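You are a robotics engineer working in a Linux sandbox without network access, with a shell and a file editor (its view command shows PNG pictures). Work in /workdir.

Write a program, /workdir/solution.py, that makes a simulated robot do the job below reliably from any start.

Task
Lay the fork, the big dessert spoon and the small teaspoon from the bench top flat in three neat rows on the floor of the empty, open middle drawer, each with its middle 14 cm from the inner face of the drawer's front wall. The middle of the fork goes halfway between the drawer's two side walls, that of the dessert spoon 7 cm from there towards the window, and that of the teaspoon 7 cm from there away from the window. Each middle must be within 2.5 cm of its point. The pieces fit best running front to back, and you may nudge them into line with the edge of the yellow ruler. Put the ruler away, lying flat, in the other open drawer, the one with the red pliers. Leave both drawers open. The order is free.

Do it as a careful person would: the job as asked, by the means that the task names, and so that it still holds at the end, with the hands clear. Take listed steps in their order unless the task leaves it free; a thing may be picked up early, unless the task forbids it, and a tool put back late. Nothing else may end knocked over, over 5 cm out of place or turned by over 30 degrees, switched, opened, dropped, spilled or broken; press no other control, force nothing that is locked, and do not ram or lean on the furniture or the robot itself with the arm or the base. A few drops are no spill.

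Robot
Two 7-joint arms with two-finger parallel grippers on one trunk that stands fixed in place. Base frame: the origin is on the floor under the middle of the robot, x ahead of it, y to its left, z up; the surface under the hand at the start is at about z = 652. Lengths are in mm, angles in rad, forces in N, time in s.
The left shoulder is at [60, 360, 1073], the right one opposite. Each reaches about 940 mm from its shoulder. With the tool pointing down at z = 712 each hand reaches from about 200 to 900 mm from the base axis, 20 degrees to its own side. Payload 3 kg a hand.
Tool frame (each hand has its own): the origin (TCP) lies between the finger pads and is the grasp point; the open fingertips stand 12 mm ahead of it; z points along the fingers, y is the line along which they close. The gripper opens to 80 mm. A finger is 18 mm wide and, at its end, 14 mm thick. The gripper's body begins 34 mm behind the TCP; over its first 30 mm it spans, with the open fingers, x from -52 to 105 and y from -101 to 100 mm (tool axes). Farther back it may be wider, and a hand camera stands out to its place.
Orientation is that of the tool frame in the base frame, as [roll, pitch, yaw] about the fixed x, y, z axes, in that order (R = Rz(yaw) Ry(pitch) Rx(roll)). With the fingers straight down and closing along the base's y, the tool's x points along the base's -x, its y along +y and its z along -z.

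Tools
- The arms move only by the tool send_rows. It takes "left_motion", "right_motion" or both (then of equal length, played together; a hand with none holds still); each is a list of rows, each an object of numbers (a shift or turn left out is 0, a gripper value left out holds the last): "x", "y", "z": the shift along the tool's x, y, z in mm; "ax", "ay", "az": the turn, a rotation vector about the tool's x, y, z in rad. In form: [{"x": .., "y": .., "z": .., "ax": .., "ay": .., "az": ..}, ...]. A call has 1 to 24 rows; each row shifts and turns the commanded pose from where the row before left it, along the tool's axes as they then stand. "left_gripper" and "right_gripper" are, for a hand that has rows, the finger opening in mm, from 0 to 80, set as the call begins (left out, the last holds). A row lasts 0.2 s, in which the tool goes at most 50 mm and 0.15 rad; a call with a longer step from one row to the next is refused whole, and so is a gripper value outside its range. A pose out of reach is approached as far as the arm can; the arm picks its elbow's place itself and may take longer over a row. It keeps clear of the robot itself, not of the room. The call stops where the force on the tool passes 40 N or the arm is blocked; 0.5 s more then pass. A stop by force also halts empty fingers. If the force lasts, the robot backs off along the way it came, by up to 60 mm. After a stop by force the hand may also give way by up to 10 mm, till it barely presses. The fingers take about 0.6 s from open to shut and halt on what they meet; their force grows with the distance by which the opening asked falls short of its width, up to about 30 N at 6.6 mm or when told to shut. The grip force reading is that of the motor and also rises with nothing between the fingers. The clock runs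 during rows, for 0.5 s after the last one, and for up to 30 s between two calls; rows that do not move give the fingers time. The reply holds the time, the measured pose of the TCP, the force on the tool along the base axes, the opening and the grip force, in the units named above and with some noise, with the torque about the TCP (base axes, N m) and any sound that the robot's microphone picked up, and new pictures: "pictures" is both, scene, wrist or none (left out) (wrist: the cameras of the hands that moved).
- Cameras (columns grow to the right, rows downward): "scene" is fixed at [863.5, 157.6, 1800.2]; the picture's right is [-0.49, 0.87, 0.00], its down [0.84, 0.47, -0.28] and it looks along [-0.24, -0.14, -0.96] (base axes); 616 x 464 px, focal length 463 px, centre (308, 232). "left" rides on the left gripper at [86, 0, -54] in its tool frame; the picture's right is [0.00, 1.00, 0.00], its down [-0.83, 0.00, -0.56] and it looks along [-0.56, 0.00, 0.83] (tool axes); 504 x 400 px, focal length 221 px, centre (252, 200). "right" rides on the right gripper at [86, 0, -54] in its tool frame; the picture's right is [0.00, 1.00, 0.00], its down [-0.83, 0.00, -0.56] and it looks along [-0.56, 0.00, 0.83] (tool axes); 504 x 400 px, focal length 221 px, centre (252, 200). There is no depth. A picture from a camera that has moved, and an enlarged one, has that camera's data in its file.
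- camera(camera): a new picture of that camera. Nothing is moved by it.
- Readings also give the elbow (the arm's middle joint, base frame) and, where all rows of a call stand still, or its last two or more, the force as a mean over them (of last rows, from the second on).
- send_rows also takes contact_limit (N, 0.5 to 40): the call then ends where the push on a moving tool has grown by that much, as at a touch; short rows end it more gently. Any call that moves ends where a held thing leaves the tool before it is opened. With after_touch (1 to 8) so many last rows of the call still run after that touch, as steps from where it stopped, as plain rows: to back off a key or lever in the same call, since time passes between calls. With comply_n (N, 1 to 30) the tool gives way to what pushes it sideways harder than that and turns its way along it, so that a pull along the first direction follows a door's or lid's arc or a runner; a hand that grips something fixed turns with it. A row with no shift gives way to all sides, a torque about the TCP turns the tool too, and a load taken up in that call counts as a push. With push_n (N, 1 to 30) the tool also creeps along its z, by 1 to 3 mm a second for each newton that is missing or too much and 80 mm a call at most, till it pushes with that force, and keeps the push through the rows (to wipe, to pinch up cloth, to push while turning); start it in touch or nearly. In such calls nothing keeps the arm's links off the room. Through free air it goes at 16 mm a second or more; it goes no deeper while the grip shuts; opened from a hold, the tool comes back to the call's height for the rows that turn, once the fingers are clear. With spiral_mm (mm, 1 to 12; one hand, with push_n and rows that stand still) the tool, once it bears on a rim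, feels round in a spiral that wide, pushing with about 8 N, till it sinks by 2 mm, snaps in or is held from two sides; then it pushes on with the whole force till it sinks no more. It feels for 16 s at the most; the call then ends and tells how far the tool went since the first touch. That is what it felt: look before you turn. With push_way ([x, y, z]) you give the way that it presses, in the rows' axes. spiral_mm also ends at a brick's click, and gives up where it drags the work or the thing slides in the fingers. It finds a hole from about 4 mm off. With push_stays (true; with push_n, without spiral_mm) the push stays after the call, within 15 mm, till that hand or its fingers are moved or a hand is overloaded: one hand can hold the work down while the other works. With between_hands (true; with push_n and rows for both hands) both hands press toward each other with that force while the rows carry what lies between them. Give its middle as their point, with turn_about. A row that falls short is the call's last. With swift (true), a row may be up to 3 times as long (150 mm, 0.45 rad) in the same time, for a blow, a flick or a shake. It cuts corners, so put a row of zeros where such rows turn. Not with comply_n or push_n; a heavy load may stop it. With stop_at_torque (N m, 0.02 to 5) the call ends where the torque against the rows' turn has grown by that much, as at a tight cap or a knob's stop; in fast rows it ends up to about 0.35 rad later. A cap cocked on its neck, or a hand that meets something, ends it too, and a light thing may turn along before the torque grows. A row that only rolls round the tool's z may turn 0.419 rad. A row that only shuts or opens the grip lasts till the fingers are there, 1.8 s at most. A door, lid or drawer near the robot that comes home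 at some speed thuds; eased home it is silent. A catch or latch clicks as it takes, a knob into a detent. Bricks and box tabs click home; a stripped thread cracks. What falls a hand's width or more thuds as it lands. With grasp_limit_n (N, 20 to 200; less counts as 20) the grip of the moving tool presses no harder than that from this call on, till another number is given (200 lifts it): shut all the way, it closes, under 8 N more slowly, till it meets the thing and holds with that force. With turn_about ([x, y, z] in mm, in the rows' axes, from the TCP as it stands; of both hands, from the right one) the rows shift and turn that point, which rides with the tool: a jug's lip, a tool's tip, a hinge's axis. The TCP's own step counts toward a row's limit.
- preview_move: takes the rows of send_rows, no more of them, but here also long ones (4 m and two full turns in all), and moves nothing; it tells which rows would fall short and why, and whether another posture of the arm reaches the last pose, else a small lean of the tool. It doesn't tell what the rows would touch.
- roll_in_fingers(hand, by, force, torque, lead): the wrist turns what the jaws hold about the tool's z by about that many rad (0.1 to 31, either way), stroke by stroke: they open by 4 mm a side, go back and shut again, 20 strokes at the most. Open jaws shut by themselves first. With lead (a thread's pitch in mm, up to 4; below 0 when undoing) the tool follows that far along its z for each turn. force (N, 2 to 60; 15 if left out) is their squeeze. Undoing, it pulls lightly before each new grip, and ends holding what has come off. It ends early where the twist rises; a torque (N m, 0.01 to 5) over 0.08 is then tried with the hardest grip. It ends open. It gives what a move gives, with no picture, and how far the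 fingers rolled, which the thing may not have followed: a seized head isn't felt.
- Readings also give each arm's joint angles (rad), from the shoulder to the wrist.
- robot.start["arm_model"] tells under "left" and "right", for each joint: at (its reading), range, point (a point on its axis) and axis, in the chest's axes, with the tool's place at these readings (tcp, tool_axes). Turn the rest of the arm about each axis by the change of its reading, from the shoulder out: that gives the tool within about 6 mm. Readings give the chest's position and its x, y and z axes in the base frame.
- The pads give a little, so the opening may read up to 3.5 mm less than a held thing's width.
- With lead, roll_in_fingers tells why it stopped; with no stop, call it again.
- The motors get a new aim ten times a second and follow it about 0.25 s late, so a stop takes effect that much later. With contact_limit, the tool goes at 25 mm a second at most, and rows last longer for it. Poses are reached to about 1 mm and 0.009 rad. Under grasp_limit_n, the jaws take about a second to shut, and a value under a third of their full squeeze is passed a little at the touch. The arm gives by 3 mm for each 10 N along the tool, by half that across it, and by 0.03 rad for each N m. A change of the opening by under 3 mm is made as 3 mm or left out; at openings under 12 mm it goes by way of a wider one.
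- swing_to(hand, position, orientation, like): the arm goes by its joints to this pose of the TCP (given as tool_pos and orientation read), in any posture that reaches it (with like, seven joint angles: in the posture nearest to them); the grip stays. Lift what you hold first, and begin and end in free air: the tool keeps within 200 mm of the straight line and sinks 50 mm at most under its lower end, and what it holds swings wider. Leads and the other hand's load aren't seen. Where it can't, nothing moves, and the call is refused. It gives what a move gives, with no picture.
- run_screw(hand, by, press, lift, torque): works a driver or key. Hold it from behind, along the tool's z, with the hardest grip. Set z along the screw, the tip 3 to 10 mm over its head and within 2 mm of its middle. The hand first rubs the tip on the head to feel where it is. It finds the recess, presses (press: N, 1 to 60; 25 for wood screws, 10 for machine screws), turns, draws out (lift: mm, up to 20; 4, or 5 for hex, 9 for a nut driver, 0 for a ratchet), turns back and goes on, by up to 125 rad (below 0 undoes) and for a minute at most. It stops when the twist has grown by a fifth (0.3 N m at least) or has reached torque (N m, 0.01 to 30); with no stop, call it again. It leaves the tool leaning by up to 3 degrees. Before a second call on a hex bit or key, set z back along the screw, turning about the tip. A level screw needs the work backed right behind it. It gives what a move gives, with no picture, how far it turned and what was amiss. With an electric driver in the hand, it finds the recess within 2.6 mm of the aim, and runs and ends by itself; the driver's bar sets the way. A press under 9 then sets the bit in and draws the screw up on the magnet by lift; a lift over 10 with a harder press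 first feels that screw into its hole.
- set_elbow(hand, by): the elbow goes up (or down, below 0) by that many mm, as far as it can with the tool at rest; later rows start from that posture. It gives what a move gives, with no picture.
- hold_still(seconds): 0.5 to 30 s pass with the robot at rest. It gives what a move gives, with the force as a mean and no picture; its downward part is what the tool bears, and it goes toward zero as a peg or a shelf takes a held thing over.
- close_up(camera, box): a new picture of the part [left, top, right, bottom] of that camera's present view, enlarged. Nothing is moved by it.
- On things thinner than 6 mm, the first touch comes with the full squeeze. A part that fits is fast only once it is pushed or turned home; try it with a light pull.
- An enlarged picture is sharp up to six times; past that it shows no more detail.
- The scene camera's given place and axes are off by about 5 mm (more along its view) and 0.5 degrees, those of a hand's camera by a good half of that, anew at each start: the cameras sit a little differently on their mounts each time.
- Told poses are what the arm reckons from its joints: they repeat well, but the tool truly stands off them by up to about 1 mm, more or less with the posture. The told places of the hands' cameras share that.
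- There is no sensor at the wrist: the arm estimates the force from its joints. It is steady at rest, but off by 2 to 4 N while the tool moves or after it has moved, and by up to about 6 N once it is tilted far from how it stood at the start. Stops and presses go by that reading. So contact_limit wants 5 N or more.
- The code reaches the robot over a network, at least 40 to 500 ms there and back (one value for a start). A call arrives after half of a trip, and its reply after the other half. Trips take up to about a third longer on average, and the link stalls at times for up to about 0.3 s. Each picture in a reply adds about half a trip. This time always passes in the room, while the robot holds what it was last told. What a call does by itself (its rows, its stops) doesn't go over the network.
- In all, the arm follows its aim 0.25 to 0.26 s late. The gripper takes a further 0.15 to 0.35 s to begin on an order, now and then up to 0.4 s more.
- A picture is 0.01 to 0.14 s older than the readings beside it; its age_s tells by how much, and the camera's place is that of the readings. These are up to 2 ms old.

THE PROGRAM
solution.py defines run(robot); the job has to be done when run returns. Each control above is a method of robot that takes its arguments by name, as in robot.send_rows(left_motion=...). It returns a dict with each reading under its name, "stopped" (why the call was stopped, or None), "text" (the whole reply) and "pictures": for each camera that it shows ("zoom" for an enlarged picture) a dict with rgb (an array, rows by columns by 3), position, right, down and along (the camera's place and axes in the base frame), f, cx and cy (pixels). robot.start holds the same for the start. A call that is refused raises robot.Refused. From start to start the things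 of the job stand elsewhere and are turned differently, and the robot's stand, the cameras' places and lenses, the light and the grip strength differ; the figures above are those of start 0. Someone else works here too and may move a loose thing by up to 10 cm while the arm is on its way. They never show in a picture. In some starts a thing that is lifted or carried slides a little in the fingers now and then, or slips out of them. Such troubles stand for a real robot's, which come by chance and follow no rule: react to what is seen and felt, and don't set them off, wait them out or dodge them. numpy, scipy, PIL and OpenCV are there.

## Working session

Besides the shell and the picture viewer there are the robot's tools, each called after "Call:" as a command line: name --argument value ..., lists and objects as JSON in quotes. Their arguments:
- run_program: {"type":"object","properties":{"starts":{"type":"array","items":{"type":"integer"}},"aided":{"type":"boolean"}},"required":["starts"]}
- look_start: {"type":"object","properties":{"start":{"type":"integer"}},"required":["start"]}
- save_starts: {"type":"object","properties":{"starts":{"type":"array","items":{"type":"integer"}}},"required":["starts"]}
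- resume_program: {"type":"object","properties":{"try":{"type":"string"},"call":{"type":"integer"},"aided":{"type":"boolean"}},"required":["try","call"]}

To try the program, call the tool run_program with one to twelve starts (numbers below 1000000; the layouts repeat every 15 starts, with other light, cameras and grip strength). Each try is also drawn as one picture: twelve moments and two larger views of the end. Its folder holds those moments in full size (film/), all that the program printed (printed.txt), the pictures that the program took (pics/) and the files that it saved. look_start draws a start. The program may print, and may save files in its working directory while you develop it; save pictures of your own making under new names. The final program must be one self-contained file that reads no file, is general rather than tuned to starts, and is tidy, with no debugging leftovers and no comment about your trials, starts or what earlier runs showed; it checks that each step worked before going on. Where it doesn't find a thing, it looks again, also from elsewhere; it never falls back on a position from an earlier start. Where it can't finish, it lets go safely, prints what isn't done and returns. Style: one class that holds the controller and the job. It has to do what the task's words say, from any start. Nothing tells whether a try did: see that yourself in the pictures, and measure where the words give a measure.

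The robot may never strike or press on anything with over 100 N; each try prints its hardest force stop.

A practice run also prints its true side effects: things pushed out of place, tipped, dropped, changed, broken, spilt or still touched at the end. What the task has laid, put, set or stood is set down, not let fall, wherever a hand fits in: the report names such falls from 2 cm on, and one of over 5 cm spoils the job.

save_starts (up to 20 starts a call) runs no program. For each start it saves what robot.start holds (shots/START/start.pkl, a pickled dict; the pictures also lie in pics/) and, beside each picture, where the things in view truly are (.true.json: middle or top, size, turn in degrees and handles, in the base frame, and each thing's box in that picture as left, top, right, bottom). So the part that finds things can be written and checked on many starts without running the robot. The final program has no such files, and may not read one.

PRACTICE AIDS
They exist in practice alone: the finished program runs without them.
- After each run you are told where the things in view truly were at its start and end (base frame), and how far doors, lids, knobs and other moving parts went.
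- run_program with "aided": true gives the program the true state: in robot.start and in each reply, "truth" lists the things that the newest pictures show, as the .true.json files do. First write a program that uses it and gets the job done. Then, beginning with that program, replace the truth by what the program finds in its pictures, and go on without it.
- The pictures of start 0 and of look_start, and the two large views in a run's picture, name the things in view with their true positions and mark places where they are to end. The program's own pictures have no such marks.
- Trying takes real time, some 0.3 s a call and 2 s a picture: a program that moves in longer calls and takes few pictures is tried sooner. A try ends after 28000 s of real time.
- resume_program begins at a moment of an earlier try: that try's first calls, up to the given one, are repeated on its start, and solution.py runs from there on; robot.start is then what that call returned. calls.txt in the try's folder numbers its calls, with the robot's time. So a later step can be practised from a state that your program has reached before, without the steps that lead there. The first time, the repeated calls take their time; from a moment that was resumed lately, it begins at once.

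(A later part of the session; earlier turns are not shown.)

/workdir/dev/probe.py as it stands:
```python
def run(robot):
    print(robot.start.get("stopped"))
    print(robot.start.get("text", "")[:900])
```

```bash
cd /workdir && cat dev/vis.py dev/ctl.py > solution.py && cmp solution.py dev/solution_final.py && sed -n 76,362p solution.py; grep -n -i "truth\|open(\|pickle\|debug\|TODO\|trial" solution.py; awk 'length>120' solution.py | wc -l; python -m pyflakes solution.py 2>&1 | head
```

```text
    model.inner = np.float32([part & (kind == 0) for part in stretches + ends]).T
    model.outer = np.float32([part & (kind == 1) for part in stretches] + [part & (kind == 2) for part in ends]).T
    return model


def drawer_model():
    across = [[(x, -half, z), (x, half, z)] for x, half, z in
              [(PANEL_FRONT, PANEL_HALF, PANEL_HEIGHT), (PANEL_BACK, PANEL_HALF, PANEL_HEIGHT),
               (PANEL_BACK, HALF_INSIDE, WALL_HEIGHT), (0, HALF_INSIDE, 0)]]
    side = [[(0, HALF_INSIDE + WALL, WALL_HEIGHT), (230, HALF_INSIDE + WALL, WALL_HEIGHT)],
            [(0, HALF_INSIDE + WALL, WALL_HEIGHT), (230, HALF_INSIDE + WALL, WALL_HEIGHT)],
            [(230, HALF_INSIDE, 0), (0, HALF_INSIDE, 0), (0, HALF_INSIDE, WALL_HEIGHT)],
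            [(PANEL_FRONT, PANEL_HALF, PANEL_HEIGHT), (PANEL_BACK, PANEL_HALF, PANEL_HEIGHT),
             (PANEL_BACK, PANEL_HALF, WALL_HEIGHT)]]
    return edge_model(across + side + [np.array(chain) * [1, -1, 1] for chain in side], 20)


# Each thing lying flat, and the ruler also as it may land after a slip, leaning on a wall or on the bench.
MODELS = {name: [thing_model(name)] for name in RIMS}
MODELS["ruler"] += [thing_model("ruler", slope) for slope in (0.17, 0.26, 0.36, 0.48, 0.62, 0.76, 0.9)]
DRAWER_MODEL = drawer_model()
BENCH_MODEL = edge_model([[(0, -250, z), (0, 250, z)] for z in (0, -BENCH_THICKNESS)], 12)

# ---------------------------------------------------------------- geometry


def wrap(angle, centre=0.0):
    return (angle - centre + np.pi) % (2 * np.pi) - np.pi + centre


def turned(points, yaw):
    """Points (..., 3) turned about the vertical; yaw may be an array that broadcasts against them."""
    c, s = np.cos(yaw), np.sin(yaw)
    x, y, z = np.moveaxis(np.asarray(points, float), -1, 0)
    return np.stack(np.broadcast_arrays(c * x - s * y, s * x + c * y, z), -1)


def to_base(pose, points):
    """Points given in the frame pose = (x, y, z, yaw), in the base frame."""
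    return turned(points, pose[3]) + pose[:3]


def to_local(pose, points):
    return turned(np.asarray(points, float) - pose[:3], -pose[3])


def grid(*axes):
    return np.array(list(itertools.product(*axes)), float)

# ---------------------------------------------------------------- vision


def edge_field(channels, knee):
    """Edge direction as a doubled-angle vector, of length near 1 where the gradient is well over the knee."""
    gy, gx = np.gradient(cv2.GaussianBlur(channels, (0, 0), 0.6).reshape(*channels.shape[:2], -1), axis=(0, 1))
    xx, xy, yy = (gx * gx).mean(2), (gx * gy).mean(2), (gy * gy).mean(2)
    return np.dstack([xx - yy, 2 * xy]) / (xx + yy + knee ** 2)[..., None]


def steel_map(logs, clear):
    """Near 1 where the picture is greyer than its surroundings or has fine glints and lines."""
    warmth = cv2.GaussianBlur(logs[..., 0] - logs[..., 2], (0, 0), 0.8)
    ground = np.where(clear > 0, warmth, np.median(warmth[clear > 0]))
    ground = median_filter(cv2.resize(ground, None, fx=0.2, fy=0.2, interpolation=cv2.INTER_AREA), 21)
    greyer = cv2.resize(ground, warmth.shape[::-1]) - warmth
    light, disc = cv2.GaussianBlur(logs.mean(2), (0, 0), 0.6), cv2.getStructuringElement(cv2.MORPH_ELLIPSE, (7, 7))
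    glints = cv2.morphologyEx(light, cv2.MORPH_CLOSE, disc) - cv2.morphologyEx(light, cv2.MORPH_OPEN, disc)
    return np.maximum((greyer - 0.04) / 0.12, (glints - 0.1) / 0.2).clip(0, 1)


def make_view(picture, tcp, axes, opening, offset):
    """A hand camera's picture with its edge fields, colour maps and the mask of what the hand leaves in sight."""
    view = SimpleNamespace(
        origin=picture["position"] + axes @ offset[:3], f=picture["f"],
        axes=turned(np.column_stack([picture["right"], picture["down"], picture["along"]]), offset[3]).T,
        centre=np.array([picture["cx"], picture["cy"]]) - 0.5, tcp=tcp, tool_axes=axes, opening=opening,
        clear=np.ones(picture["rgb"].shape[:2], np.float32))
    for side in (1, -1):
        finger = (FINGER + [0, opening / 2, 0]) * [1, side, 1]
        cv2.fillPoly(view.clear, [project(view, tcp + finger @ axes.T).round().astype(np.int32)], 0)
    view.clear[int(project(view, tcp + axes @ [20, 0, -33.2])[1]):] = 0
    logs = np.log(picture["rgb"].astype(np.float32) + 12)
    red, green, blue = np.moveaxis(cv2.GaussianBlur(logs, (0, 0), 0.8), 2, 0)
    yellow = (green - blue) - 1.3 * np.abs(red - green)
    view.red, view.light = (red - green) - 1.3 * np.abs(green - blue) > 0.45, logs[..., :2].mean(2)
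    view.cues = {"wood": np.dstack([edge_field(logs, 0.03), np.zeros_like(yellow)]),
                 "steel": np.dstack([edge_field(logs, 0.06), steel_map(logs, view.clear)]),
                 "yellow": np.dstack([edge_field(yellow, 0.05), ((yellow - 0.12) / 0.2).clip(0, 1)])}
    return view


def project(view, points):
    seen = (points - view.origin) @ view.axes.T
    return view.centre + view.f * seen[..., :2] / np.maximum(seen[..., 2:], 1.0)


def on_plane(view, pixels, height):
    """Where the rays through these pixels meet a level plane."""
    rays = np.column_stack([(pixels - view.centre) / view.f, np.ones(len(pixels))]) @ view.axes
    return view.origin + rays * (height - view.origin[2]) / np.minimum(rays[:, 2:], -0.05)


def layer(view, kind, blur=0.0, mask=None):
    """An edge field and a colour map, together with where they can be trusted."""
    mask = view.clear if mask is None else mask
    field = (np.dstack([view.cues[kind], np.ones_like(mask)]) * mask[..., None]).astype(np.float32)
    return view, cv2.GaussianBlur(field, (0, 0), blur) if blur else field


def sample(field, pixels):
    pixels = pixels.astype(np.float32)
    return cv2.remap(field, pixels[..., 0], pixels[..., 1], cv2.INTER_LINEAR)


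def match_edges(layers, points, ways):
    """How well each of a batch of placed outlines lies on the pictures' edges, and its share in sight."""
    score = sight = 0.0
    for view, field in layers:
        at = project(view, points)
        du, dv = np.moveaxis(project(view, points + ways) - at, -1, 0)
        found = sample(field, at)
        agree = (found[..., 0] * (dv * dv - du * du) - found[..., 1] * 2 * du * dv) / (du * du + dv * dv + 1e-9)
        score, sight = score + agree.mean(1) / len(layers), sight + found[..., 3].mean(1) / len(layers)
    return score / np.maximum(0.7 * sight + 0.3, 0.6), sight


def match_area(view, field, model, poses):
    """How well a thing at each of the poses stands out from its surroundings, in all of its parts."""
    points = turned(model.probes[:, :3], poses[:, 3:]) + poses[:, None, :3]
    outward = np.cross(view.origin - points, turned(model.probes[:, 3:6], poses[:, 3:]))
    points += outward * (model.probes[:, 6] / np.sqrt((outward ** 2).sum(-1)))[..., None]
    found = sample(field, project(view, points))
    inner, outer = ((found[..., 2] @ part + 0.1 * unseen * part.sum(0)) / (found[..., 3] @ part + 0.1 * part.sum(0))
                    for part, unseen in ((model.inner, 0.5), (model.outer, 0.15)))
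    return 0.7 * (inner - outer).mean(1) + 0.3 * (inner - outer).min(1)


def match_poses(layers, model, poses):
    results = []
    for part in np.array_split(poses, 1 + len(poses) // 500):
        yaw = part[:, 3:]
        score, sight = match_edges(layers, turned(model.points, yaw) + part[:, None, :3], turned(model.ways, yaw))
        if model.probes is not None:
            score = 0.4 * score + 0.8 * match_area(*layers[0], model, part)
        results.append((score, sight))
    return (np.concatenate(column) for column in zip(*results))


def refine(layers, model, poses, steps, scales):
    """Pattern search from each pose; steps = (along, across, up, yaw) in the model's own frame."""
    moves = grid(*[(0, -step, step) if step else (0,) for step in steps])
    for scale in scales:
        trials = np.repeat(poses[:, None], len(moves), 1)
        trials[..., :3] += turned(scale * moves[:, :3], poses[:, 3:])
        trials[..., 3] += scale * moves[:, 3]
        scores, _ = match_poses(layers, model, trials.reshape(-1, 4))
        poses = trials[np.arange(len(poses)), scores.reshape(len(poses), -1).argmax(1)]
    return poses


def best_apart(poses, scores, count, reach):
    """The best poses, none within `reach` mm and 0.2 rad of a better one."""
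    poses, kept = poses[np.argsort(-scores)], []
    while len(poses) and len(kept) < count:
        kept.append(poses[0])
        poses = poses[(np.linalg.norm(poses[:, :2] - poses[0, :2], axis=1) > reach)
                      | (np.abs(wrap(poses[:, 3] - poses[0, 3])) > 0.2)]
    return np.array(kept)


def fit_furniture(views, model, starts, steps):
    """The pose of a piece of furniture that fits the views best, from a grid of starts, and its score."""
    coarse, sharp = ([layer(view, "wood", blur) for view in views] for blur in (2.0, 0))
    scores, _ = match_poses(coarse, model, starts)
    poses = refine(coarse, model, best_apart(starts, scores, 12, 8), steps, (1, 1, 0.5))
    poses = refine(sharp, model, poses, steps, (0.5, 0.5, 0.25, 0.25, 0.12))
    scores, _ = match_poses(sharp, model, poses)
    return poses[scores.argmax()], scores.max()


def camera_offset(views):
    """How a hand's camera truly sits, as a shift (tool axes) and a roll, by where it sees the open fingers' pads."""
    def score(offsets, blur):
        field = np.mean([layer(each, "steel", blur, np.ones_like(each.clear))[1] for each in views], axis=0)
        seen = turned(told - offsets[:, None, :3] @ view.tool_axes.T @ view.axes.T, offsets[:, 3:])
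        return match_edges([(view, field)], view.origin + seen @ view.axes, pads.ways @ view.tool_axes.T)[0]

    view, steps = views[0], np.arange(-4, 5)
    pads = edge_model([(np.array(chain) + [0, view.opening / 2, 0]) * [1, side, 1]
                       for chain in PAD_EDGES for side in (1, -1)], 1.5)
    told = np.mean([(each.tcp + pads.points @ each.tool_axes.T - each.origin) @ each.axes.T for each in views], axis=0)
    offsets = grid(range(-10, 11), range(-10, 11), range(-15, 16), [0])
    for scale in (0.5, 0.25):
        offsets = offsets[score(offsets, 1.0).argmax()] + scale * grid(steps, steps, steps, 0.01 * steps)
    scores = score(offsets, 0)
    return offsets[scores.argmax()], scores.max()


def rough_poses(view, field, model, height):
    """Poses on a level surface at which a thing's shape fits the colour map, seen from straight above."""
    pitch, half = 3.0, int(model.points[:, 0].max() / 3.0) + 6
    spots = grid(view.origin[0] + pitch * np.arange(-60, 150), view.origin[1] + pitch * np.arange(-140, 140), [height])
    level = spots.reshape(210, 280, 3) + [0, 0, model.points[:, 2].mean()]
    plan = cv2.GaussianBlur(sample(field, project(view, level))[..., 2], (0, 0), 0.8)
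    probes = model.probes[:, :3] + model.probes[:, 6:] * np.cross([0, 0, 1], model.probes[:, 3:6])
    weights = (model.inner / model.inner.sum(0) - model.outer / model.outer.sum(0)).mean(1)
    yaws, fits = np.linspace(-np.pi, np.pi, 72, endpoint=False), []
    for yaw in yaws:
        kernel = np.zeros((2 * half + 1, 2 * half + 1), np.float32)
        np.add.at(kernel, tuple((turned(probes, yaw)[:, :2] / pitch).round().astype(int).T + half), weights)
        fits.append(cv2.filter2D(plan, -1, kernel, borderType=cv2.BORDER_CONSTANT).ravel())
    scores = np.max(fits, axis=0)
    return np.column_stack([spots, yaws[np.argmax(fits, axis=0)]])[scores > 0.15], scores[scores > 0.15]


def sightings(view, mask, model, height, allowed):
    """The likeliest poses of a thing on a level surface that the mask shows, as (score, sight, pose)."""
    coarse, sharp = ([layer(view, model.cue, blur, mask)] for blur in (1.8, 0))
    poses, scores = rough_poses(*sharp[0], model, height)
    poses = best_apart(poses[allowed(poses)], scores[allowed(poses)], 10, 25)
    if not len(poses):
        return []
    poses = refine(coarse, model, poses, (4, 1.5, 0, 0.02), (2, 1, 1, 1))
    poses = refine(sharp, model, poses, (4, 1.5, 0, 0.02), (1, 0.5, 0.5, 0.25, 0.25))
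    return list(zip(*match_poses(sharp, model, poses), poses))


def track(view, mask, model, expected):
    """From close by: a thing's pose, mended sideways, its score, and how much better it fits if slid lengthwise."""
    coarse, sharp = ([layer(view, model.cue, blur, mask)] for blur in (1.8, 0))
    steps = grid([0], np.arange(-8, 8.1, 1.0), [0], np.arange(-0.08, 0.081, 0.02))
    poses = np.column_stack([to_base(expected, steps[:, :3]), expected[3] + steps[:, 3]])
    poses = poses[[next(match_poses(coarse, model, poses)).argmax()]]
    pose = refine(sharp, model, poses, (0, 1, 0, 0.01), (1, 0.5, 0.5, 0.25))[0]
    slides = np.arange(-110, 111, 5.0)
    poses = np.column_stack([to_base(pose, np.outer(slides, [1, 0, 0])), np.full(len(slides), pose[3])])
    scores = next(match_poses(sharp, model, poses))
    score = scores[np.abs(slides) <= 5].max()
    return pose, score, scores[np.abs(slides) > 20].max() - score


def shows_scale(view, pose):
    """Whether the ruler lies printed side up: its ticks and figures then make darker stripes all along it."""
    spots = to_base(pose, grid(np.arange(-130, 130, 0.5), np.arange(-11, 12), [3])).reshape(13, -1, 3)
    across = sample(view.light, project(view, spots)).reshape(13, 40, -1).mean(1)
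    return np.ptp(np.median(across - across.mean(1, keepdims=True), axis=0)) > 0.09


def region_mask(view, frame, height, inside):
    """Which pixels meet a level at this height in a frame at points (x, y) for which `inside` holds."""
    pixels = np.indices(view.clear.shape)[::-1].reshape(2, -1).T
    x, y, _ = to_local(frame, on_plane(view, pixels, frame[2] + height)).T
    return view.clear * inside(x, y).reshape(view.clear.shape)


def bench_mask(view, bench):
    """Which pixels show the near part of the bench top, or what overhangs it."""
    return region_mask(view, bench, 0, lambda x, y: x < 480)


def front_mask(view, bench):
    """Which pixels show what lies in front of the bench's edge or under it."""
    return np.prod([region_mask(view, bench, -under, lambda x, y: x < -3) for under in (0, BENCH_THICKNESS)], axis=0)


def floor_mask(view, bench, drawer):
    """Which pixels show a drawer's floor, past the bench's edge and the drawer's walls."""
    inside = [region_mask(view, drawer, height, lambda x, y: (x > -8) & (np.abs(y) < HALF_INSIDE + 8))
              for height in (0, WALL_HEIGHT)]
    behind_panel = region_mask(view, drawer, PANEL_HEIGHT, lambda x, y: x > PANEL_BACK)
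    return np.prod([front_mask(view, bench), behind_panel, *inside], axis=0)


def coincide(a, b, within):
    """Whether two poses lie on one line, with their middles no further apart than this."""
    along, across, up = np.abs(to_local(a, b[:3]))
    return along < within and across < 12 and up < 30 and abs(np.sin(a[3] - b[3])) < 0.3


def best_assignment(options):
    """One of each thing's (gain, pose or None, model), with the greatest gain in all and no two on the same spot."""
    def total(choice):
        poses = [pose for _, pose, _ in choice if pose is not None]
        clash = any(coincide(a, b, 110) for a, b in itertools.combinations(poses, 2))
        return -1.0 if clash else sum(gain for gain, _, _ in choice)

    return max(itertools.product(*options), key=total)
228:        trials = np.repeat(poses[:, None], len(moves), 1)
229:        trials[..., :3] += turned(scale * moves[:, :3], poses[:, 3:])
230:        trials[..., 3] += scale * moves[:, 3]
231:        scores, _ = match_poses(layers, model, trials.reshape(-1, 4))
232:        poses = trials[np.arange(len(poses)), scores.reshape(len(poses), -1).argmax(1)]
0
python3.13: No module named pyflakes
```

Call:
run_program --starts '[700,701,702,703,704,705,706,707,708,709,710,711]'

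```text
start 700: the program ran to its end; ended at 185 s after 107 calls; force stops 0; side effects: none; picture: runs/049_start700/film.png
truly, at the start (base frame, mm): fork middle [780.0, 130.0, 811.0], turned -10.0 degrees; silverware drawer inside top [540.0, 150.0, 652.0], turned -90.0 degrees; dessert spoon middle [798.0, 246.0, 809.0], turned 15.0 degrees; teaspoon middle [753.0, 7.0, 807.0], turned -20.0 degrees; ruler middle [755.0, -148.0, 801.0], turned 151.0 degrees; tool drawer inside top [540.0, -315.0, 652.0], turned -90.0 degrees; silverware drawer middle [525.0, 150.0, 674.0], slid to 330.0 (shut 0.0, open 330.0); tool drawer middle [525.0, -315.0, 674.0], slid to 330.0 (shut 0.0, open 330.0); pliers middle [437.0, -222.0, 660.0], turned -86.0 degrees
truly, at the end (base frame, mm): fork middle [524.0, 147.0, 663.0], turned 0.0 degrees; silverware drawer inside top [540.0, 150.0, 652.0], turned -90.0 degrees; dessert spoon middle [524.0, 216.0, 661.0], turned -1.0 degrees; teaspoon middle [523.0, 77.0, 659.0], turned 0.0 degrees; ruler middle [521.0, -317.0, 653.0], turned 90.0 degrees; tool drawer inside top [540.0, -315.0, 652.0], turned -90.0 degrees; tool drawer middle [525.0, -315.0, 674.0], slid to 330.0 (shut 0.0, open 330.0); silverware drawer middle [525.0, 150.0, 674.0], slid to 330.0 (shut 0.0, open 330.0); pliers middle [437.0, -222.0, 660.0], turned -86.0 degrees; punch pin middle [900.0, -510.0, 873.0], slid to 0.0 (shut 0.0, open 16.0)
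truly, parts that move: silverware drawer slides from 0 (shut) to 330 (open) mm: 330 at the start, 330 to 330 on the way, 330 at the end; tool drawer slides from 0 (shut) to 330 (open) mm: 330 at the start, 330 to 330 on the way, 330 at the end; silver blank length turns from 0 (shut) to 75 (open) degrees: 0 at the start, 0 to 0 on the way, 0 at the end; silver blank length turns from 0 (shut) to 75 (open) degrees: 0 at the start, 0 to 0 on the way, 0 at the end; silver blank length turns from 0 (shut) to 75 (open) degrees: 0 at the start, 0 to 0 on the way, 0 at the end; silver blank length turns from 0 (shut) to 75 (open) degrees: 0 at the start, 0 to 0 on the way, 0 at the end; punch pin slides from 0 (shut) to 16 (open) mm: 0 at the start, 0 to 0 on the way, 0 at the end

start 701: the program ran to its end; ended at 180 s after 95 calls; force stops 0; side effects: none; picture: runs/049_start701/film.png
truly, at the start (base frame, mm): fork middle [781.0, 214.0, 811.0], turned -10.0 degrees; silverware drawer inside top [540.0, 200.0, 652.0], turned -90.0 degrees; dessert spoon middle [799.0, 300.0, 809.0], turned 15.0 degrees; teaspoon middle [796.0, 95.0, 807.0], turned -20.0 degrees; ruler middle [774.0, -236.0, 801.0], turned 103.0 degrees; tool drawer inside top [540.0, -265.0, 652.0], turned -90.0 degrees; silverware drawer middle [525.0, 200.0, 674.0], slid to 330.0 (shut 0.0, open 330.0); tool drawer middle [525.0, -265.0, 674.0], slid to 330.0 (shut 0.0, open 330.0); pliers middle [437.0, -172.0, 660.0], turned -86.0 degrees
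truly, at the end (base frame, mm): fork middle [527.0, 197.0, 663.0], turned 0.0 degrees; silverware drawer inside top [540.0, 200.0, 652.0], turned -90.0 degrees; dessert spoon middle [520.0, 267.0, 661.0], turned 1.0 degrees; teaspoon middle [519.0, 126.0, 659.0], turned 0.0 degrees; ruler middle [518.0, -263.0, 653.0], turned -90.0 degrees; tool drawer inside top [540.0, -265.0, 652.0], turned -90.0 degrees; tool drawer middle [525.0, -265.0, 674.0], slid to 330.0 (shut 0.0, open 330.0); silverware drawer middle [525.0, 200.0, 674.0], slid to 330.0 (shut 0.0, open 330.0); pliers middle [437.0, -172.0, 660.0], turned -86.0 degrees; punch pin middle [900.0, -460.0, 873.0], slid to 0.0 (shut 0.0, open 16.0); punch lever middle [925.0, -460.0, 1048.0], turned to -0.0 degrees (shut 0.0, open 80.0)
truly, parts that move: silverware drawer slides from 0 (shut) to 330 (open) mm: 330 at the start, 330 to 330 on the way, 330 at the end; tool drawer slides from 0 (shut) to 330 (open) mm: 330 at the start, 330 to 330 on the way, 330 at the end; punch lever turns from 0 (shut) to 80 (open) degrees: -0 at the start, -0 to -0 on the way, -0 at the end; silver blank length turns from 0 (shut) to 75 (open) degrees: 0 at the start, 0 to 0 on the way, 0 at the end; silver blank length turns from 0 (shut) to 75 (open) degrees: 0 at the start, 0 to 0 on the way, 0 at the end; silver blank length turns from 0 (shut) to 75 (open) degrees: 0 at the start, 0 to 0 on the way, 0 at the end; silver blank length turns from 0 (shut) to 75 (open) degrees: 0 at the start, 0 to 0 on the way, 0 at the end; silver blank length turns from 0 (shut) to 75 (open) degrees: 0 at the start, 0 to 0 on the way, 0 at the end

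start 702: the program ran to its end; ended at 194 s after 101 calls; force stops 0; side effects: none; picture: runs/049_start702/film.png
truly, at the start (base frame, mm): fork middle [779.0, 212.0, 811.0], turned -10.0 degrees; silverware drawer inside top [540.0, 250.0, 652.0], turned -90.0 degrees; dessert spoon middle [802.0, 338.0, 809.0], turned 15.0 degrees; teaspoon middle [796.0, 125.0, 807.0], turned -20.0 degrees; ruler middle [761.0, -106.0, 801.0], turned 65.0 degrees; tool drawer inside top [540.0, -215.0, 652.0], turned -90.0 degrees; tool drawer middle [525.0, -215.0, 674.0], slid to 330.0 (shut 0.0, open 330.0); silverware drawer middle [525.0, 250.0, 674.0], slid to 330.0 (shut 0.0, open 330.0); pliers middle [437.0, -122.0, 660.0], turned -86.0 degrees
truly, at the end (base frame, mm): fork middle [523.0, 251.0, 663.0], turned 0.0 degrees; silverware drawer inside top [540.0, 250.0, 652.0], turned -90.0 degrees; dessert spoon middle [519.0, 321.0, 661.0], turned 1.0 degrees; teaspoon middle [521.0, 181.0, 659.0], turned 0.0 degrees; ruler middle [522.0, -215.0, 653.0], turned 90.0 degrees; tool drawer inside top [540.0, -215.0, 652.0], turned -90.0 degrees; tool drawer middle [525.0, -215.0, 674.0], slid to 330.0 (shut 0.0, open 330.0); silverware drawer middle [525.0, 250.0, 674.0], slid to 330.0 (shut 0.0, open 330.0); pliers middle [437.0, -122.0, 660.0], turned -86.0 degrees; punch pin middle [900.0, -410.0, 873.0], slid to 0.0 (shut 0.0, open 16.0); punch lever middle [925.0, -410.0, 1048.0], turned to -0.0 degrees (shut 0.0, open 80.0)
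truly, parts that move: tool drawer slides from 0 (shut) to 330 (open) mm: 330 at the start, 330 to 330 on the way, 330 at the end; silverware drawer slides from 0 (shut) to 330 (open) mm: 330 at the start, 330 to 330 on the way, 330 at the end; punch pin slides from 0 (shut) to 16 (open) mm: 0 at the start, 0 to 0 on the way, 0 at the end; silver blank length turns from 0 (shut) to 75 (open) degrees: 0 at the start, 0 to 0 on the way, 0 at the end; silver blank length turns from 0 (shut) to 75 (open) degrees: 0 at the start, 0 to 0 on the way, 0 at the end; silver blank length turns from 0 (shut) to 75 (open) degrees: 0 at the start, 0 to 0 on the way, 0 at the end; silver blank length turns from 0 (shut) to 75 (open) degrees: 0 at the start, 0 to 0 on the way, 0 at the end; punch lever turns from 0 (shut) to 80 (open) degrees: -0 at the start, -0 to -0 on the way, -0 at the end

start 703: the program ran to its end; ended at 226 s after 135 calls; force stops 0; side effects: none; picture: runs/049_start703/film.png
truly, at the start (base frame, mm): fork middle [787.0, 251.0, 811.0], turned -10.0 degrees; silverware drawer inside top [540.0, 250.0, 652.0], turned -90.0 degrees; dessert spoon middle [787.0, 368.0, 809.0], turned 15.0 degrees; teaspoon middle [786.0, 158.0, 807.0], turned -20.0 degrees; ruler middle [812.0, -158.0, 801.0], turned 137.0 degrees; tool drawer inside top [540.0, -215.0, 652.0], turned -90.0 degrees; punch lever middle [925.0, -410.0, 1048.0], turned to -0.0 degrees (shut 0.0, open 80.0); punch pin middle [900.0, -410.0, 873.0], slid to 0.0 (shut 0.0, open 16.0); tool drawer middle [525.0, -215.0, 674.0], slid to 330.0 (shut 0.0, open 330.0); silverware drawer middle [525.0, 250.0, 674.0], slid to 330.0 (shut 0.0, open 330.0)
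truly, at the end (base frame, mm): fork middle [526.0, 248.0, 663.0], turned -1.0 degrees; silverware drawer inside top [540.0, 250.0, 652.0], turned -90.0 degrees; dessert spoon middle [520.0, 319.0, 661.0], turned 0.0 degrees; teaspoon middle [524.0, 179.0, 659.0], turned 0.0 degrees; ruler middle [518.0, -217.0, 653.0], turned 89.0 degrees; tool drawer inside top [540.0, -215.0, 652.0], turned -90.0 degrees; tool drawer middle [525.0, -215.0, 674.0], slid to 330.0 (shut 0.0, open 330.0); silverware drawer middle [525.0, 250.0, 674.0], slid to 330.0 (shut 0.0, open 330.0); pliers middle [437.0, -121.0, 660.0], turned -86.0 degrees; punch pin middle [900.0, -410.0, 873.0], slid to 0.0 (shut 0.0, open 16.0); punch lever middle [925.0, -410.0, 1048.0], turned to -0.0 degrees (shut 0.0, open 80.0)
truly, parts that move: punch lever turns from 0 (shut) to 80 (open) degrees: -0 at the start, -0 to -0 on the way, -0 at the end; punch pin slides from 0 (shut) to 16 (open) mm: 0 at the start, 0 to 0 on the way, 0 at the end; tool drawer slides from 0 (shut) to 330 (open) mm: 330 at the start, 330 to 330 on the way, 330 at the end; silverware drawer slides from 0 (shut) to 330 (open) mm: 330 at the start, 330 to 330 on the way, 330 at the end; silver blank length turns from 0 (shut) to 75 (open) degrees: 0 at the start, 0 to 0 on the way, 0 at the end

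start 704: the program ran to its end; ended at 269 s after 148 calls; force stops 0; side effects: none; picture: runs/049_start704/film.png
truly, at the start (base frame, mm): fork middle [718.0, 143.0, 811.0], turned -10.0 degrees; silverware drawer inside top [490.0, 150.0, 652.0], turned -90.0 degrees; dessert spoon middle [757.0, 245.0, 809.0], turned 15.0 degrees; teaspoon middle [706.0, 10.0, 807.0], turned -20.0 degrees; ruler middle [659.0, -239.0, 801.0], turned 95.0 degrees; tool drawer inside top [490.0, -315.0, 652.0], turned -90.0 degrees; punch lever middle [875.0, -510.0, 1048.0], turned to -0.0 degrees (shut 0.0, open 80.0); punch pin middle [850.0, -510.0, 873.0], slid to 0.0 (shut 0.0, open 16.0); silverware drawer middle [475.0, 150.0, 674.0], slid to 330.0 (shut 0.0, open 330.0); tool drawer middle [475.0, -315.0, 674.0], slid to 330.0 (shut 0.0, open 330.0); small letter stamp middle [915.0, 253.0, 803.0], turned -96.0 degrees; small letter stamp middle [920.0, 221.0, 803.0], turned -82.0 degrees
truly, at the end (base frame, mm): fork middle [477.0, 145.0, 663.0], turned 0.0 degrees; silverware drawer inside top [490.0, 150.0, 652.0], turned -90.0 degrees; dessert spoon middle [474.0, 216.0, 661.0], turned 0.0 degrees; teaspoon middle [473.0, 74.0, 659.0], turned -1.0 degrees; ruler middle [471.0, -313.0, 653.0], turned -90.0 degrees; tool drawer inside top [490.0, -315.0, 652.0], turned -90.0 degrees; tool drawer middle [475.0, -315.0, 674.0], slid to 330.0 (shut 0.0, open 330.0); silverware drawer middle [475.0, 150.0, 674.0], slid to 330.0 (shut 0.0, open 330.0); pliers middle [387.0, -222.0, 660.0], turned -86.0 degrees; punch pin middle [850.0, -510.0, 873.0], slid to 0.0 (shut 0.0, open 16.0)
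truly, parts that move: punch lever turns from 0 (shut) to 80 (open) degrees: -0 at the start, -0 to -0 on the way, -0 at the end; punch pin slides from 0 (shut) to 16 (open) mm: 0 at the start, 0 to 0 on the way, 0 at the end; silverware drawer slides from 0 (shut) to 330 (open) mm: 330 at the start, 330 to 330 on the way, 330 at the end; tool drawer slides from 0 (shut) to 330 (open) mm: 330 at the start, 330 to 330 on the way, 330 at the end; silver blank length turns from 0 (shut) to 75 (open) degrees: 0 at the start, 0 to 0 on the way, 0 at the end; silver blank length turns from 0 (shut) to 75 (open) degrees: 0 at the start, 0 to 0 on the way, 0 at the end; silver blank length turns from 0 (shut) to 75 (open) degrees: 0 at the start, 0 to 0 on the way, 0 at the end; silver blank length turns from 0 (shut) to 75 (open) degrees: 0 at the start, 0 to 0 on the way, 0 at the end

start 705: the program ran to its end; ended at 170 s after 105 calls; force stops 0; side effects: none; picture: runs/049_start705/film.png
truly, at the start (base frame, mm): fork middle [774.0, 236.0, 811.0], turned -10.0 degrees; silverware drawer inside top [540.0, 250.0, 652.0], turned -90.0 degrees; dessert spoon middle [800.0, 347.0, 809.0], turned 15.0 degrees; teaspoon middle [792.0, 143.0, 807.0], turned -20.0 degrees; ruler middle [806.0, -168.0, 801.0], turned -104.0 degrees; tool drawer inside top [540.0, -215.0, 652.0], turned -90.0 degrees; silverware drawer middle [525.0, 250.0, 674.0], slid to 330.0 (shut 0.0, open 330.0); tool drawer middle [525.0, -215.0, 674.0], slid to 330.0 (shut 0.0, open 330.0); punch lever middle [925.0, -410.0, 1048.0], turned to -0.0 degrees (shut 0.0, open 80.0); punch pin middle [900.0, -410.0, 873.0], slid to 0.0 (shut 0.0, open 16.0)
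truly, at the end (base frame, mm): fork middle [526.0, 248.0, 663.0], turned 0.0 degrees; silverware drawer inside top [540.0, 250.0, 652.0], turned -90.0 degrees; dessert spoon middle [525.0, 313.0, 661.0], turned -4.0 degrees; teaspoon middle [524.0, 177.0, 659.0], turned -1.0 degrees; ruler middle [519.0, -213.0, 653.0], turned -90.0 degrees; tool drawer inside top [540.0, -215.0, 652.0], turned -90.0 degrees; tool drawer middle [525.0, -215.0, 674.0], slid to 330.0 (shut 0.0, open 330.0); silverware drawer middle [525.0, 250.0, 674.0], slid to 330.0 (shut 0.0, open 330.0); pliers middle [437.0, -122.0, 660.0], turned -86.0 degrees; punch pin middle [900.0, -410.0, 873.0], slid to 0.0 (shut 0.0, open 16.0); punch lever middle [925.0, -410.0, 1048.0], turned to -0.0 degrees (shut 0.0, open 80.0)
truly, parts that move: silverware drawer slides from 0 (shut) to 330 (open) mm: 330 at the start, 330 to 330 on the way, 330 at the end; tool drawer slides from 0 (shut) to 330 (open) mm: 330 at the start, 330 to 330 on the way, 330 at the end; punch lever turns from 0 (shut) to 80 (open) degrees: -0 at the start, -0 to -0 on the way, -0 at the end; punch pin slides from 0 (shut) to 16 (open) mm: 0 at the start, 0 to 0 on the way, 0 at the end; silver blank length turns from 0 (shut) to 75 (open) degrees: 0 at the start, 0 to 0 on the way, 0 at the end; stock drawer slides from 0 (shut) to 330 (open) mm: 0 at the start, 0 to 0 on the way, 0 at the end

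start 706: the program ran to its end; ended at 156 s after 96 calls; force stops 0; side effects: none; picture: runs/049_start706/film.png
truly, at the start (base frame, mm): fork middle [783.0, 161.0, 811.0], turned -10.0 degrees; silverware drawer inside top [540.0, 200.0, 652.0], turned -90.0 degrees; dessert spoon middle [800.0, 280.0, 809.0], turned 15.0 degrees; teaspoon middle [790.0, 60.0, 807.0], turned -20.0 degrees; ruler middle [798.0, -165.0, 801.0], turned -130.0 degrees; tool drawer inside top [540.0, -265.0, 652.0], turned -90.0 degrees; silverware drawer middle [525.0, 200.0, 674.0], slid to 330.0 (shut 0.0, open 330.0); tool drawer middle [525.0, -265.0, 674.0], slid to 330.0 (shut 0.0, open 330.0)
truly, at the end (base frame, mm): fork middle [525.0, 196.0, 663.0], turned 0.0 degrees; silverware drawer inside top [540.0, 200.0, 652.0], turned -90.0 degrees; dessert spoon middle [521.0, 266.0, 661.0], turned -1.0 degrees; teaspoon middle [521.0, 126.0, 659.0], turned 0.0 degrees; ruler middle [520.0, -265.0, 653.0], turned -90.0 degrees; tool drawer inside top [540.0, -265.0, 652.0], turned -90.0 degrees; tool drawer middle [525.0, -265.0, 674.0], slid to 330.0 (shut 0.0, open 330.0); silverware drawer middle [525.0, 200.0, 674.0], slid to 330.0 (shut 0.0, open 330.0); pliers middle [437.0, -172.0, 660.0], turned -86.0 degrees; punch pin middle [900.0, -460.0, 873.0], slid to 0.0 (shut 0.0, open 16.0); punch lever middle [925.0, -460.0, 1048.0], turned to -0.0 degrees (shut 0.0, open 80.0)
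truly, parts that move: silverware drawer slides from 0 (shut) to 330 (open) mm: 330 at the start, 330 to 330 on the way, 330 at the end; tool drawer slides from 0 (shut) to 330 (open) mm: 330 at the start, 330 to 330 on the way, 330 at the end; silver blank length turns from 0 (shut) to 75 (open) degrees: 0 at the start, 0 to 0 on the way, 0 at the end; silver blank length turns from 0 (shut) to 75 (open) degrees: 0 at the start, 0 to 0 on the way, 0 at the end; silver blank length turns from 0 (shut) to 75 (open) degrees: 0 at the start, 0 to 0 on the way, 0 at the end; silver blank length turns from 0 (shut) to 75 (open) degrees: 0 at the start, 0 to 0 on the way, 0 at the end; punch pin slides from 0 (shut) to 16 (open) mm: 0 at the start, 0 to 0 on the way, 0 at the end; punch lever turns from 0 (shut) to 80 (open) degrees: -0 at the start, -0 to -0 on the way, -0 at the end

start 707: the program ran to its end; ended at 203 s after 105 calls; force stops 0; side effects: none; picture: runs/049_start707/film.png
truly, at the start (base frame, mm): fork middle [780.0, 180.0, 811.0], turned -10.0 degrees; silverware drawer inside top [540.0, 200.0, 652.0], turned -90.0 degrees; dessert spoon middle [799.0, 270.0, 809.0], turned 15.0 degrees; teaspoon middle [780.0, 70.0, 807.0], turned -20.0 degrees; ruler middle [756.0, -223.0, 801.0], turned 74.0 degrees; tool drawer inside top [540.0, -265.0, 652.0], turned -90.0 degrees; silverware drawer middle [525.0, 200.0, 674.0], slid to 330.0 (shut 0.0, open 330.0); tool drawer middle [525.0, -265.0, 674.0], slid to 330.0 (shut 0.0, open 330.0); pliers middle [437.0, -172.0, 660.0], turned -86.0 degrees
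truly, at the end (base frame, mm): fork middle [524.0, 201.0, 663.0], turned 1.0 degrees; silverware drawer inside top [540.0, 200.0, 652.0], turned -90.0 degrees; dessert spoon middle [522.0, 271.0, 661.0], turned -1.0 degrees; teaspoon middle [520.0, 131.0, 659.0], turned 0.0 degrees; ruler middle [518.0, -269.0, 653.0], turned -90.0 degrees; tool drawer inside top [540.0, -265.0, 652.0], turned -90.0 degrees; tool drawer middle [525.0, -265.0, 674.0], slid to 330.0 (shut 0.0, open 330.0); silverware drawer middle [525.0, 200.0, 674.0], slid to 330.0 (shut 0.0, open 330.0); pliers middle [437.0, -172.0, 660.0], turned -86.0 degrees; punch pin middle [900.0, -460.0, 873.0], slid to 0.0 (shut 0.0, open 16.0); punch lever middle [925.0, -460.0, 1048.0], turned to -0.0 degrees (shut 0.0, open 80.0)
truly, parts that move: silverware drawer slides from 0 (shut) to 330 (open) mm: 330 at the start, 330 to 330 on the way, 330 at the end; tool drawer slides from 0 (shut) to 330 (open) mm: 330 at the start, 330 to 330 on the way, 330 at the end; silver blank length turns from 0 (shut) to 75 (open) degrees: 0 at the start, 0 to 0 on the way, 0 at the end; stock drawer slides from 0 (shut) to 330 (open) mm: 0 at the start, 0 to 0 on the way, 0 at the end; punch pin slides from 0 (shut) to 16 (open) mm: 0 at the start, 0 to 0 on the way, 0 at the end; punch lever turns from 0 (shut) to 80 (open) degrees: -0 at the start, -0 to -0 on the way, -0 at the end

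start 708: the program ran to its end; ended at 154 s after 96 calls; force stops 1, the hardest at 40 N; side effects: none; picture: runs/049_start708/film.png
truly, at the start (base frame, mm): fork middle [776.0, 142.0, 811.0], turned -10.0 degrees; silverware drawer inside top [540.0, 150.0, 652.0], turned -90.0 degrees; dessert spoon middle [763.0, 270.0, 809.0], turned 15.0 degrees; teaspoon middle [737.0, 56.0, 807.0], turned -20.0 degrees; ruler middle [774.0, -385.0, 801.0], turned -68.0 degrees; tool drawer inside top [540.0, -315.0, 652.0], turned -90.0 degrees; punch lever middle [925.0, -510.0, 1048.0], turned to -0.0 degrees (shut 0.0, open 80.0); tool drawer middle [525.0, -315.0, 674.0], slid to 330.0 (shut 0.0, open 330.0); punch pin middle [900.0, -510.0, 873.0], slid to 0.0 (shut 0.0, open 16.0); silverware drawer middle [525.0, 150.0, 674.0], slid to 330.0 (shut 0.0, open 330.0); pliers middle [437.0, -222.0, 660.0], turned -86.0 degrees
truly, at the end (base frame, mm): fork middle [523.0, 146.0, 663.0], turned 0.0 degrees; silverware drawer inside top [540.0, 150.0, 652.0], turned -90.0 degrees; dessert spoon middle [521.0, 216.0, 661.0], turned 0.0 degrees; teaspoon middle [519.0, 76.0, 659.0], turned -1.0 degrees; ruler middle [516.0, -319.0, 653.0], turned -90.0 degrees; tool drawer inside top [540.0, -315.0, 652.0], turned -90.0 degrees; tool drawer middle [525.0, -315.0, 674.0], slid to 330.0 (shut 0.0, open 330.0); silverware drawer middle [525.0, 150.0, 674.0], slid to 330.0 (shut 0.0, open 330.0); pliers middle [437.0, -222.0, 660.0], turned -86.0 degrees; punch pin middle [900.0, -510.0, 873.0], slid to 0.0 (shut 0.0, open 16.0); punch lever middle [925.0, -510.0, 1048.0], turned to -0.0 degrees (shut 0.0, open 80.0)
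truly, parts that move: punch lever turns from 0 (shut) to 80 (open) degrees: -0 at the start, -0 to -0 on the way, -0 at the end; tool drawer slides from 0 (shut) to 330 (open) mm: 330 at the start, 330 to 330 on the way, 330 at the end; punch pin slides from 0 (shut) to 16 (open) mm: 0 at the start, 0 to 0 on the way, 0 at the end; silverware drawer slides from 0 (shut) to 330 (open) mm: 330 at the start, 330 to 330 on the way, 330 at the end; silver blank length turns from 0 (shut) to 75 (open) degrees: 0 at the start, 0 to 0 on the way, 0 at the end

start 709: the program ran to its end; ended at 149 s after 95 calls; force stops 0; side effects: none; picture: runs/049_start709/film.png
truly, at the start (base frame, mm): fork middle [786.0, 202.0, 811.0], turned -10.0 degrees; silverware drawer inside top [540.0, 200.0, 652.0], turned -90.0 degrees; dessert spoon middle [780.0, 300.0, 809.0], turned 15.0 degrees; teaspoon middle [730.0, 93.0, 807.0], turned -20.0 degrees; ruler middle [750.0, -127.0, 801.0], turned -145.0 degrees; tool drawer inside top [540.0, -265.0, 652.0], turned -90.0 degrees; tool drawer middle [525.0, -265.0, 674.0], slid to 330.0 (shut 0.0, open 330.0); pliers middle [437.0, -171.0, 660.0], turned -86.0 degrees; silverware drawer middle [525.0, 200.0, 674.0], slid to 330.0 (shut 0.0, open 330.0)
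truly, at the end (base frame, mm): fork middle [526.0, 196.0, 663.0], turned 0.0 degrees; silverware drawer inside top [540.0, 200.0, 652.0], turned -90.0 degrees; dessert spoon middle [524.0, 266.0, 661.0], turned 0.0 degrees; teaspoon middle [525.0, 126.0, 659.0], turned -1.0 degrees; ruler middle [523.0, -269.0, 653.0], turned -91.0 degrees; tool drawer inside top [540.0, -265.0, 652.0], turned -90.0 degrees; tool drawer middle [525.0, -265.0, 674.0], slid to 330.0 (shut 0.0, open 330.0); silverware drawer middle [525.0, 200.0, 674.0], slid to 330.0 (shut 0.0, open 330.0); pliers middle [437.0, -171.0, 660.0], turned -86.0 degrees; punch pin middle [900.0, -460.0, 873.0], slid to 0.0 (shut 0.0, open 16.0); punch lever middle [925.0, -460.0, 1048.0], turned to -0.0 degrees (shut 0.0, open 80.0)
truly, parts that move: tool drawer slides from 0 (shut) to 330 (open) mm: 330 at the start, 330 to 330 on the way, 330 at the end; silverware drawer slides from 0 (shut) to 330 (open) mm: 330 at the start, 330 to 330 on the way, 330 at the end; silver blank length turns from 0 (shut) to 75 (open) degrees: 0 at the start, 0 to 0 on the way, 0 at the end; silver blank length turns from 0 (shut) to 75 (open) degrees: 0 at the start, 0 to 0 on the way, 0 at the end; silver blank length turns from 0 (shut) to 75 (open) degrees: 0 at the start, 0 to 0 on the way, 0 at the end; silver blank length turns from 0 (shut) to 75 (open) degrees: 0 at the start, 0 to 0 on the way, 0 at the end; punch pin slides from 0 (shut) to 16 (open) mm: 0 at the start, 0 to 0 on the way, 0 at the end; punch lever turns from 0 (shut) to 80 (open) degrees: -0 at the start, -0 to -0 on the way, -0 at the end

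start 710: the program ran to its end; ended at 238 s after 135 calls; force stops 0; side effects: none; picture: runs/049_start710/film.png
truly, at the start (base frame, mm): fork middle [761.0, 264.0, 811.0], turned -10.0 degrees; silverware drawer inside top [540.0, 250.0, 652.0], turned -90.0 degrees; dessert spoon middle [780.0, 350.0, 809.0], turned 15.0 degrees; teaspoon middle [788.0, 145.0, 807.0], turned -20.0 degrees; ruler middle [737.0, -169.0, 801.0], turned 136.0 degrees; tool drawer inside top [540.0, -215.0, 652.0], turned -90.0 degrees; pliers middle [437.0, -121.0, 660.0], turned -86.0 degrees; silverware drawer middle [525.0, 250.0, 674.0], slid to 330.0 (shut 0.0, open 330.0); tool drawer middle [525.0, -215.0, 674.0], slid to 330.0 (shut 0.0, open 330.0)
truly, at the end (base frame, mm): fork middle [526.0, 248.0, 663.0], turned -1.0 degrees; silverware drawer inside top [540.0, 250.0, 652.0], turned -90.0 degrees; dessert spoon middle [524.0, 319.0, 661.0], turned 0.0 degrees; teaspoon middle [525.0, 174.0, 659.0], turned -2.0 degrees; ruler middle [524.0, -217.0, 653.0], turned -91.0 degrees; tool drawer inside top [540.0, -215.0, 652.0], turned -90.0 degrees; tool drawer middle [525.0, -215.0, 674.0], slid to 330.0 (shut 0.0, open 330.0); silverware drawer middle [525.0, 250.0, 674.0], slid to 330.0 (shut 0.0, open 330.0); pliers middle [437.0, -121.0, 660.0], turned -86.0 degrees; punch pin middle [900.0, -410.0, 873.0], slid to 0.0 (shut 0.0, open 16.0); punch lever middle [925.0, -410.0, 1048.0], turned to -0.0 degrees (shut 0.0, open 80.0)
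truly, parts that move: silverware drawer slides from 0 (shut) to 330 (open) mm: 330 at the start, 330 to 330 on the way, 330 at the end; tool drawer slides from 0 (shut) to 330 (open) mm: 330 at the start, 330 to 330 on the way, 330 at the end; punch pin slides from 0 (shut) to 16 (open) mm: 0 at the start, 0 to 0 on the way, 0 at the end; punch lever turns from 0 (shut) to 80 (open) degrees: -0 at the start, -0 to -0 on the way, -0 at the end

start 711: the program ran to its end; ended at 223 s after 138 calls; force stops 0; side effects: none; picture: runs/049_start711/film.png
truly, at the start (base frame, mm): fork middle [761.0, 176.0, 811.0], turned -10.0 degrees; silverware drawer inside top [540.0, 200.0, 652.0], turned -90.0 degrees; dessert spoon middle [802.0, 282.0, 809.0], turned 15.0 degrees; teaspoon middle [753.0, 95.0, 807.0], turned -20.0 degrees; ruler middle [708.0, -231.0, 801.0], turned -90.0 degrees; tool drawer inside top [540.0, -265.0, 652.0], turned -90.0 degrees; tool drawer middle [525.0, -265.0, 674.0], slid to 330.0 (shut 0.0, open 330.0); silverware drawer middle [525.0, 200.0, 674.0], slid to 330.0 (shut 0.0, open 330.0); pliers middle [437.0, -172.0, 660.0], turned -86.0 degrees; punch lever middle [925.0, -460.0, 1048.0], turned to -0.0 degrees (shut 0.0, open 80.0); small letter stamp middle [965.0, 303.0, 803.0], turned -96.0 degrees; small letter stamp middle [970.0, 271.0, 803.0], turned -82.0 degrees; heart stamp middle [995.0, 243.0, 803.0], turned -87.0 degrees
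truly, at the end (base frame, mm): fork middle [526.0, 196.0, 663.0], turned 0.0 degrees; silverware drawer inside top [540.0, 200.0, 652.0], turned -90.0 degrees; dessert spoon middle [525.0, 271.0, 661.0], turned 2.0 degrees; teaspoon middle [525.0, 127.0, 659.0], turned 0.0 degrees; ruler middle [520.0, -265.0, 653.0], turned 89.0 degrees; tool drawer inside top [540.0, -265.0, 652.0], turned -90.0 degrees; tool drawer middle [525.0, -265.0, 674.0], slid to 330.0 (shut 0.0, open 330.0); silverware drawer middle [525.0, 200.0, 674.0], slid to 330.0 (shut 0.0, open 330.0); pliers middle [437.0, -172.0, 660.0], turned -86.0 degrees; punch pin middle [900.0, -460.0, 873.0], slid to 0.0 (shut 0.0, open 16.0); punch lever middle [925.0, -460.0, 1048.0], turned to -0.0 degrees (shut 0.0, open 80.0)
truly, parts that move: tool drawer slides from 0 (shut) to 330 (open) mm: 330 at the start, 330 to 330 on the way, 330 at the end; silverware drawer slides from 0 (shut) to 330 (open) mm: 330 at the start, 330 to 330 on the way, 330 at the end; punch lever turns from 0 (shut) to 80 (open) degrees: -0 at the start, -0 to -0 on the way, -0 at the end; silver blank length turns from 0 (shut) to 75 (open) degrees: 0 at the start, 0 to 0 on the way, 0 at the end; silver blank length turns from 0 (shut) to 75 (open) degrees: 0 at the start, 0 to 0 on the way, 0 at the end; silver blank length turns from 0 (shut) to 75 (open) degrees: 0 at the start, 0 to 0 on the way, 0 at the end; punch pin slides from 0 (shut) to 16 (open) mm: 0 at the start, 0 to 0 on the way, 0 at the end
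```

```bash
cd /workdir && for s in 049_start708 049_start706 049_start709; do awk '{printf "%d:%.1f%s ",$1,$2-p,($4=="send_rows"?"":"c"); p=$2}' runs/$s/calls.txt; echo; echo; done; cat runs/049_*/printed.txt; cp dev/probe.py solution.py
```

```text
1:1.6 2:0.0c 3:1.3 4:0.0c 5:1.4 6:0.1c 7:1.4 8:0.1c 9:3.8 10:1.6 11:0.0c 12:4.3 13:0.0c 14:2.0 15:1.7 16:1.7 17:1.5 18:1.6 19:1.2 20:1.2 21:2.8 22:1.7 23:2.2 24:0.8 25:1.4 26:0.9 27:1.8 28:0.1c 29:4.2 30:0.1c 31:1.8 32:1.7 33:2.5 34:1.6 35:1.1 36:1.3 37:2.8 38:1.8 39:2.2 40:0.8 41:1.6 42:1.0 43:1.7 44:0.1c 45:3.5 46:0.1c 47:1.7 48:1.8 49:2.3 50:1.6 51:1.2 52:1.4 53:2.8 54:1.8 55:2.3 56:0.7 57:1.6 58:1.0 59:1.7 60:0.1c 61:2.7 62:2.1 63:0.0c 64:4.0 65:0.1c 66:1.5 67:1.7 68:2.5 69:1.7 70:0.8 71:3.6 72:0.9 73:1.4 74:1.0 75:1.6 76:0.0c 77:2.8 78:0.1c 79:1.5 80:2.4 81:1.8 82:1.8 83:1.4 84:3.8 85:2.8 86:1.8 87:2.2 88:0.7 89:1.6 90:1.0 91:3.8 92:0.1c 93:4.8 94:1.6 95:0.1c 96:2.7 

1:1.6 2:0.0c 3:1.3 4:0.1c 5:1.4 6:0.0c 7:1.6 8:0.1c 9:3.8 10:1.6 11:0.0c 12:4.2 13:0.1c 14:1.6 15:1.8 16:2.0 17:1.4 18:1.8 19:1.1 20:2.0 21:3.5 22:1.8 23:2.2 24:0.8 25:1.6 26:1.0 27:1.7 28:0.1c 29:4.1 30:0.1c 31:1.6 32:1.8 33:2.3 34:1.9 35:1.2 36:1.2 37:2.8 38:1.7 39:2.2 40:0.7 41:1.6 42:0.9 43:1.8 44:0.1c 45:3.8 46:0.1c 47:1.6 48:1.7 49:2.1 50:1.6 51:1.2 52:2.2 53:3.5 54:1.7 55:2.2 56:0.7 57:1.6 58:0.9 59:2.0 60:0.1c 61:2.6 62:2.0 63:0.0c 64:3.4 65:0.0c 66:1.5 67:1.8 68:2.4 69:1.7 70:0.8 71:3.2 72:0.7 73:1.6 74:0.9 75:2.0 76:0.0c 77:2.8 78:0.1c 79:1.4 80:2.4 81:1.9 82:1.6 83:1.3 84:3.9 85:2.8 86:1.7 87:2.4 88:0.7 89:1.4 90:1.0 91:3.7 92:0.1c 93:4.7 94:1.5 95:0.1c 96:2.7 

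1:1.6 2:0.0c 3:1.2 4:0.0c 5:1.4 6:0.0c 7:1.4 8:0.3c 9:3.8 10:1.5 11:0.0c 12:4.4 13:0.0c 14:1.7 15:1.7 16:2.4 17:1.6 18:1.1 19:1.3 20:2.7 21:1.8 22:2.0 23:0.7 24:1.6 25:0.9 26:1.8 27:0.0c 28:4.3 29:0.0c 30:1.7 31:1.7 32:2.4 33:1.6 34:1.1 35:1.3 36:2.7 37:1.8 38:2.3 39:0.8 40:1.5 41:1.0 42:1.7 43:0.1c 44:3.5 45:0.0c 46:1.6 47:1.7 48:2.3 49:1.8 50:1.1 51:1.5 52:2.7 53:1.8 54:2.3 55:0.8 56:1.4 57:0.9 58:1.8 59:0.0c 60:2.6 61:2.0 62:0.0c 63:3.0 64:0.0c 65:1.5 66:1.7 67:2.3 68:1.5 69:0.8 70:2.2 71:0.7 72:1.6 73:0.9 74:1.6 75:0.0c 76:2.7 77:0.1c 78:1.4 79:2.4 80:1.9 81:1.8 82:1.4 83:3.6 84:2.8 85:1.7 86:2.3 87:0.7 88:1.4 89:0.9 90:3.9 91:0.1c 92:4.9 93:1.6 94:0.0c 95:2.7 
```

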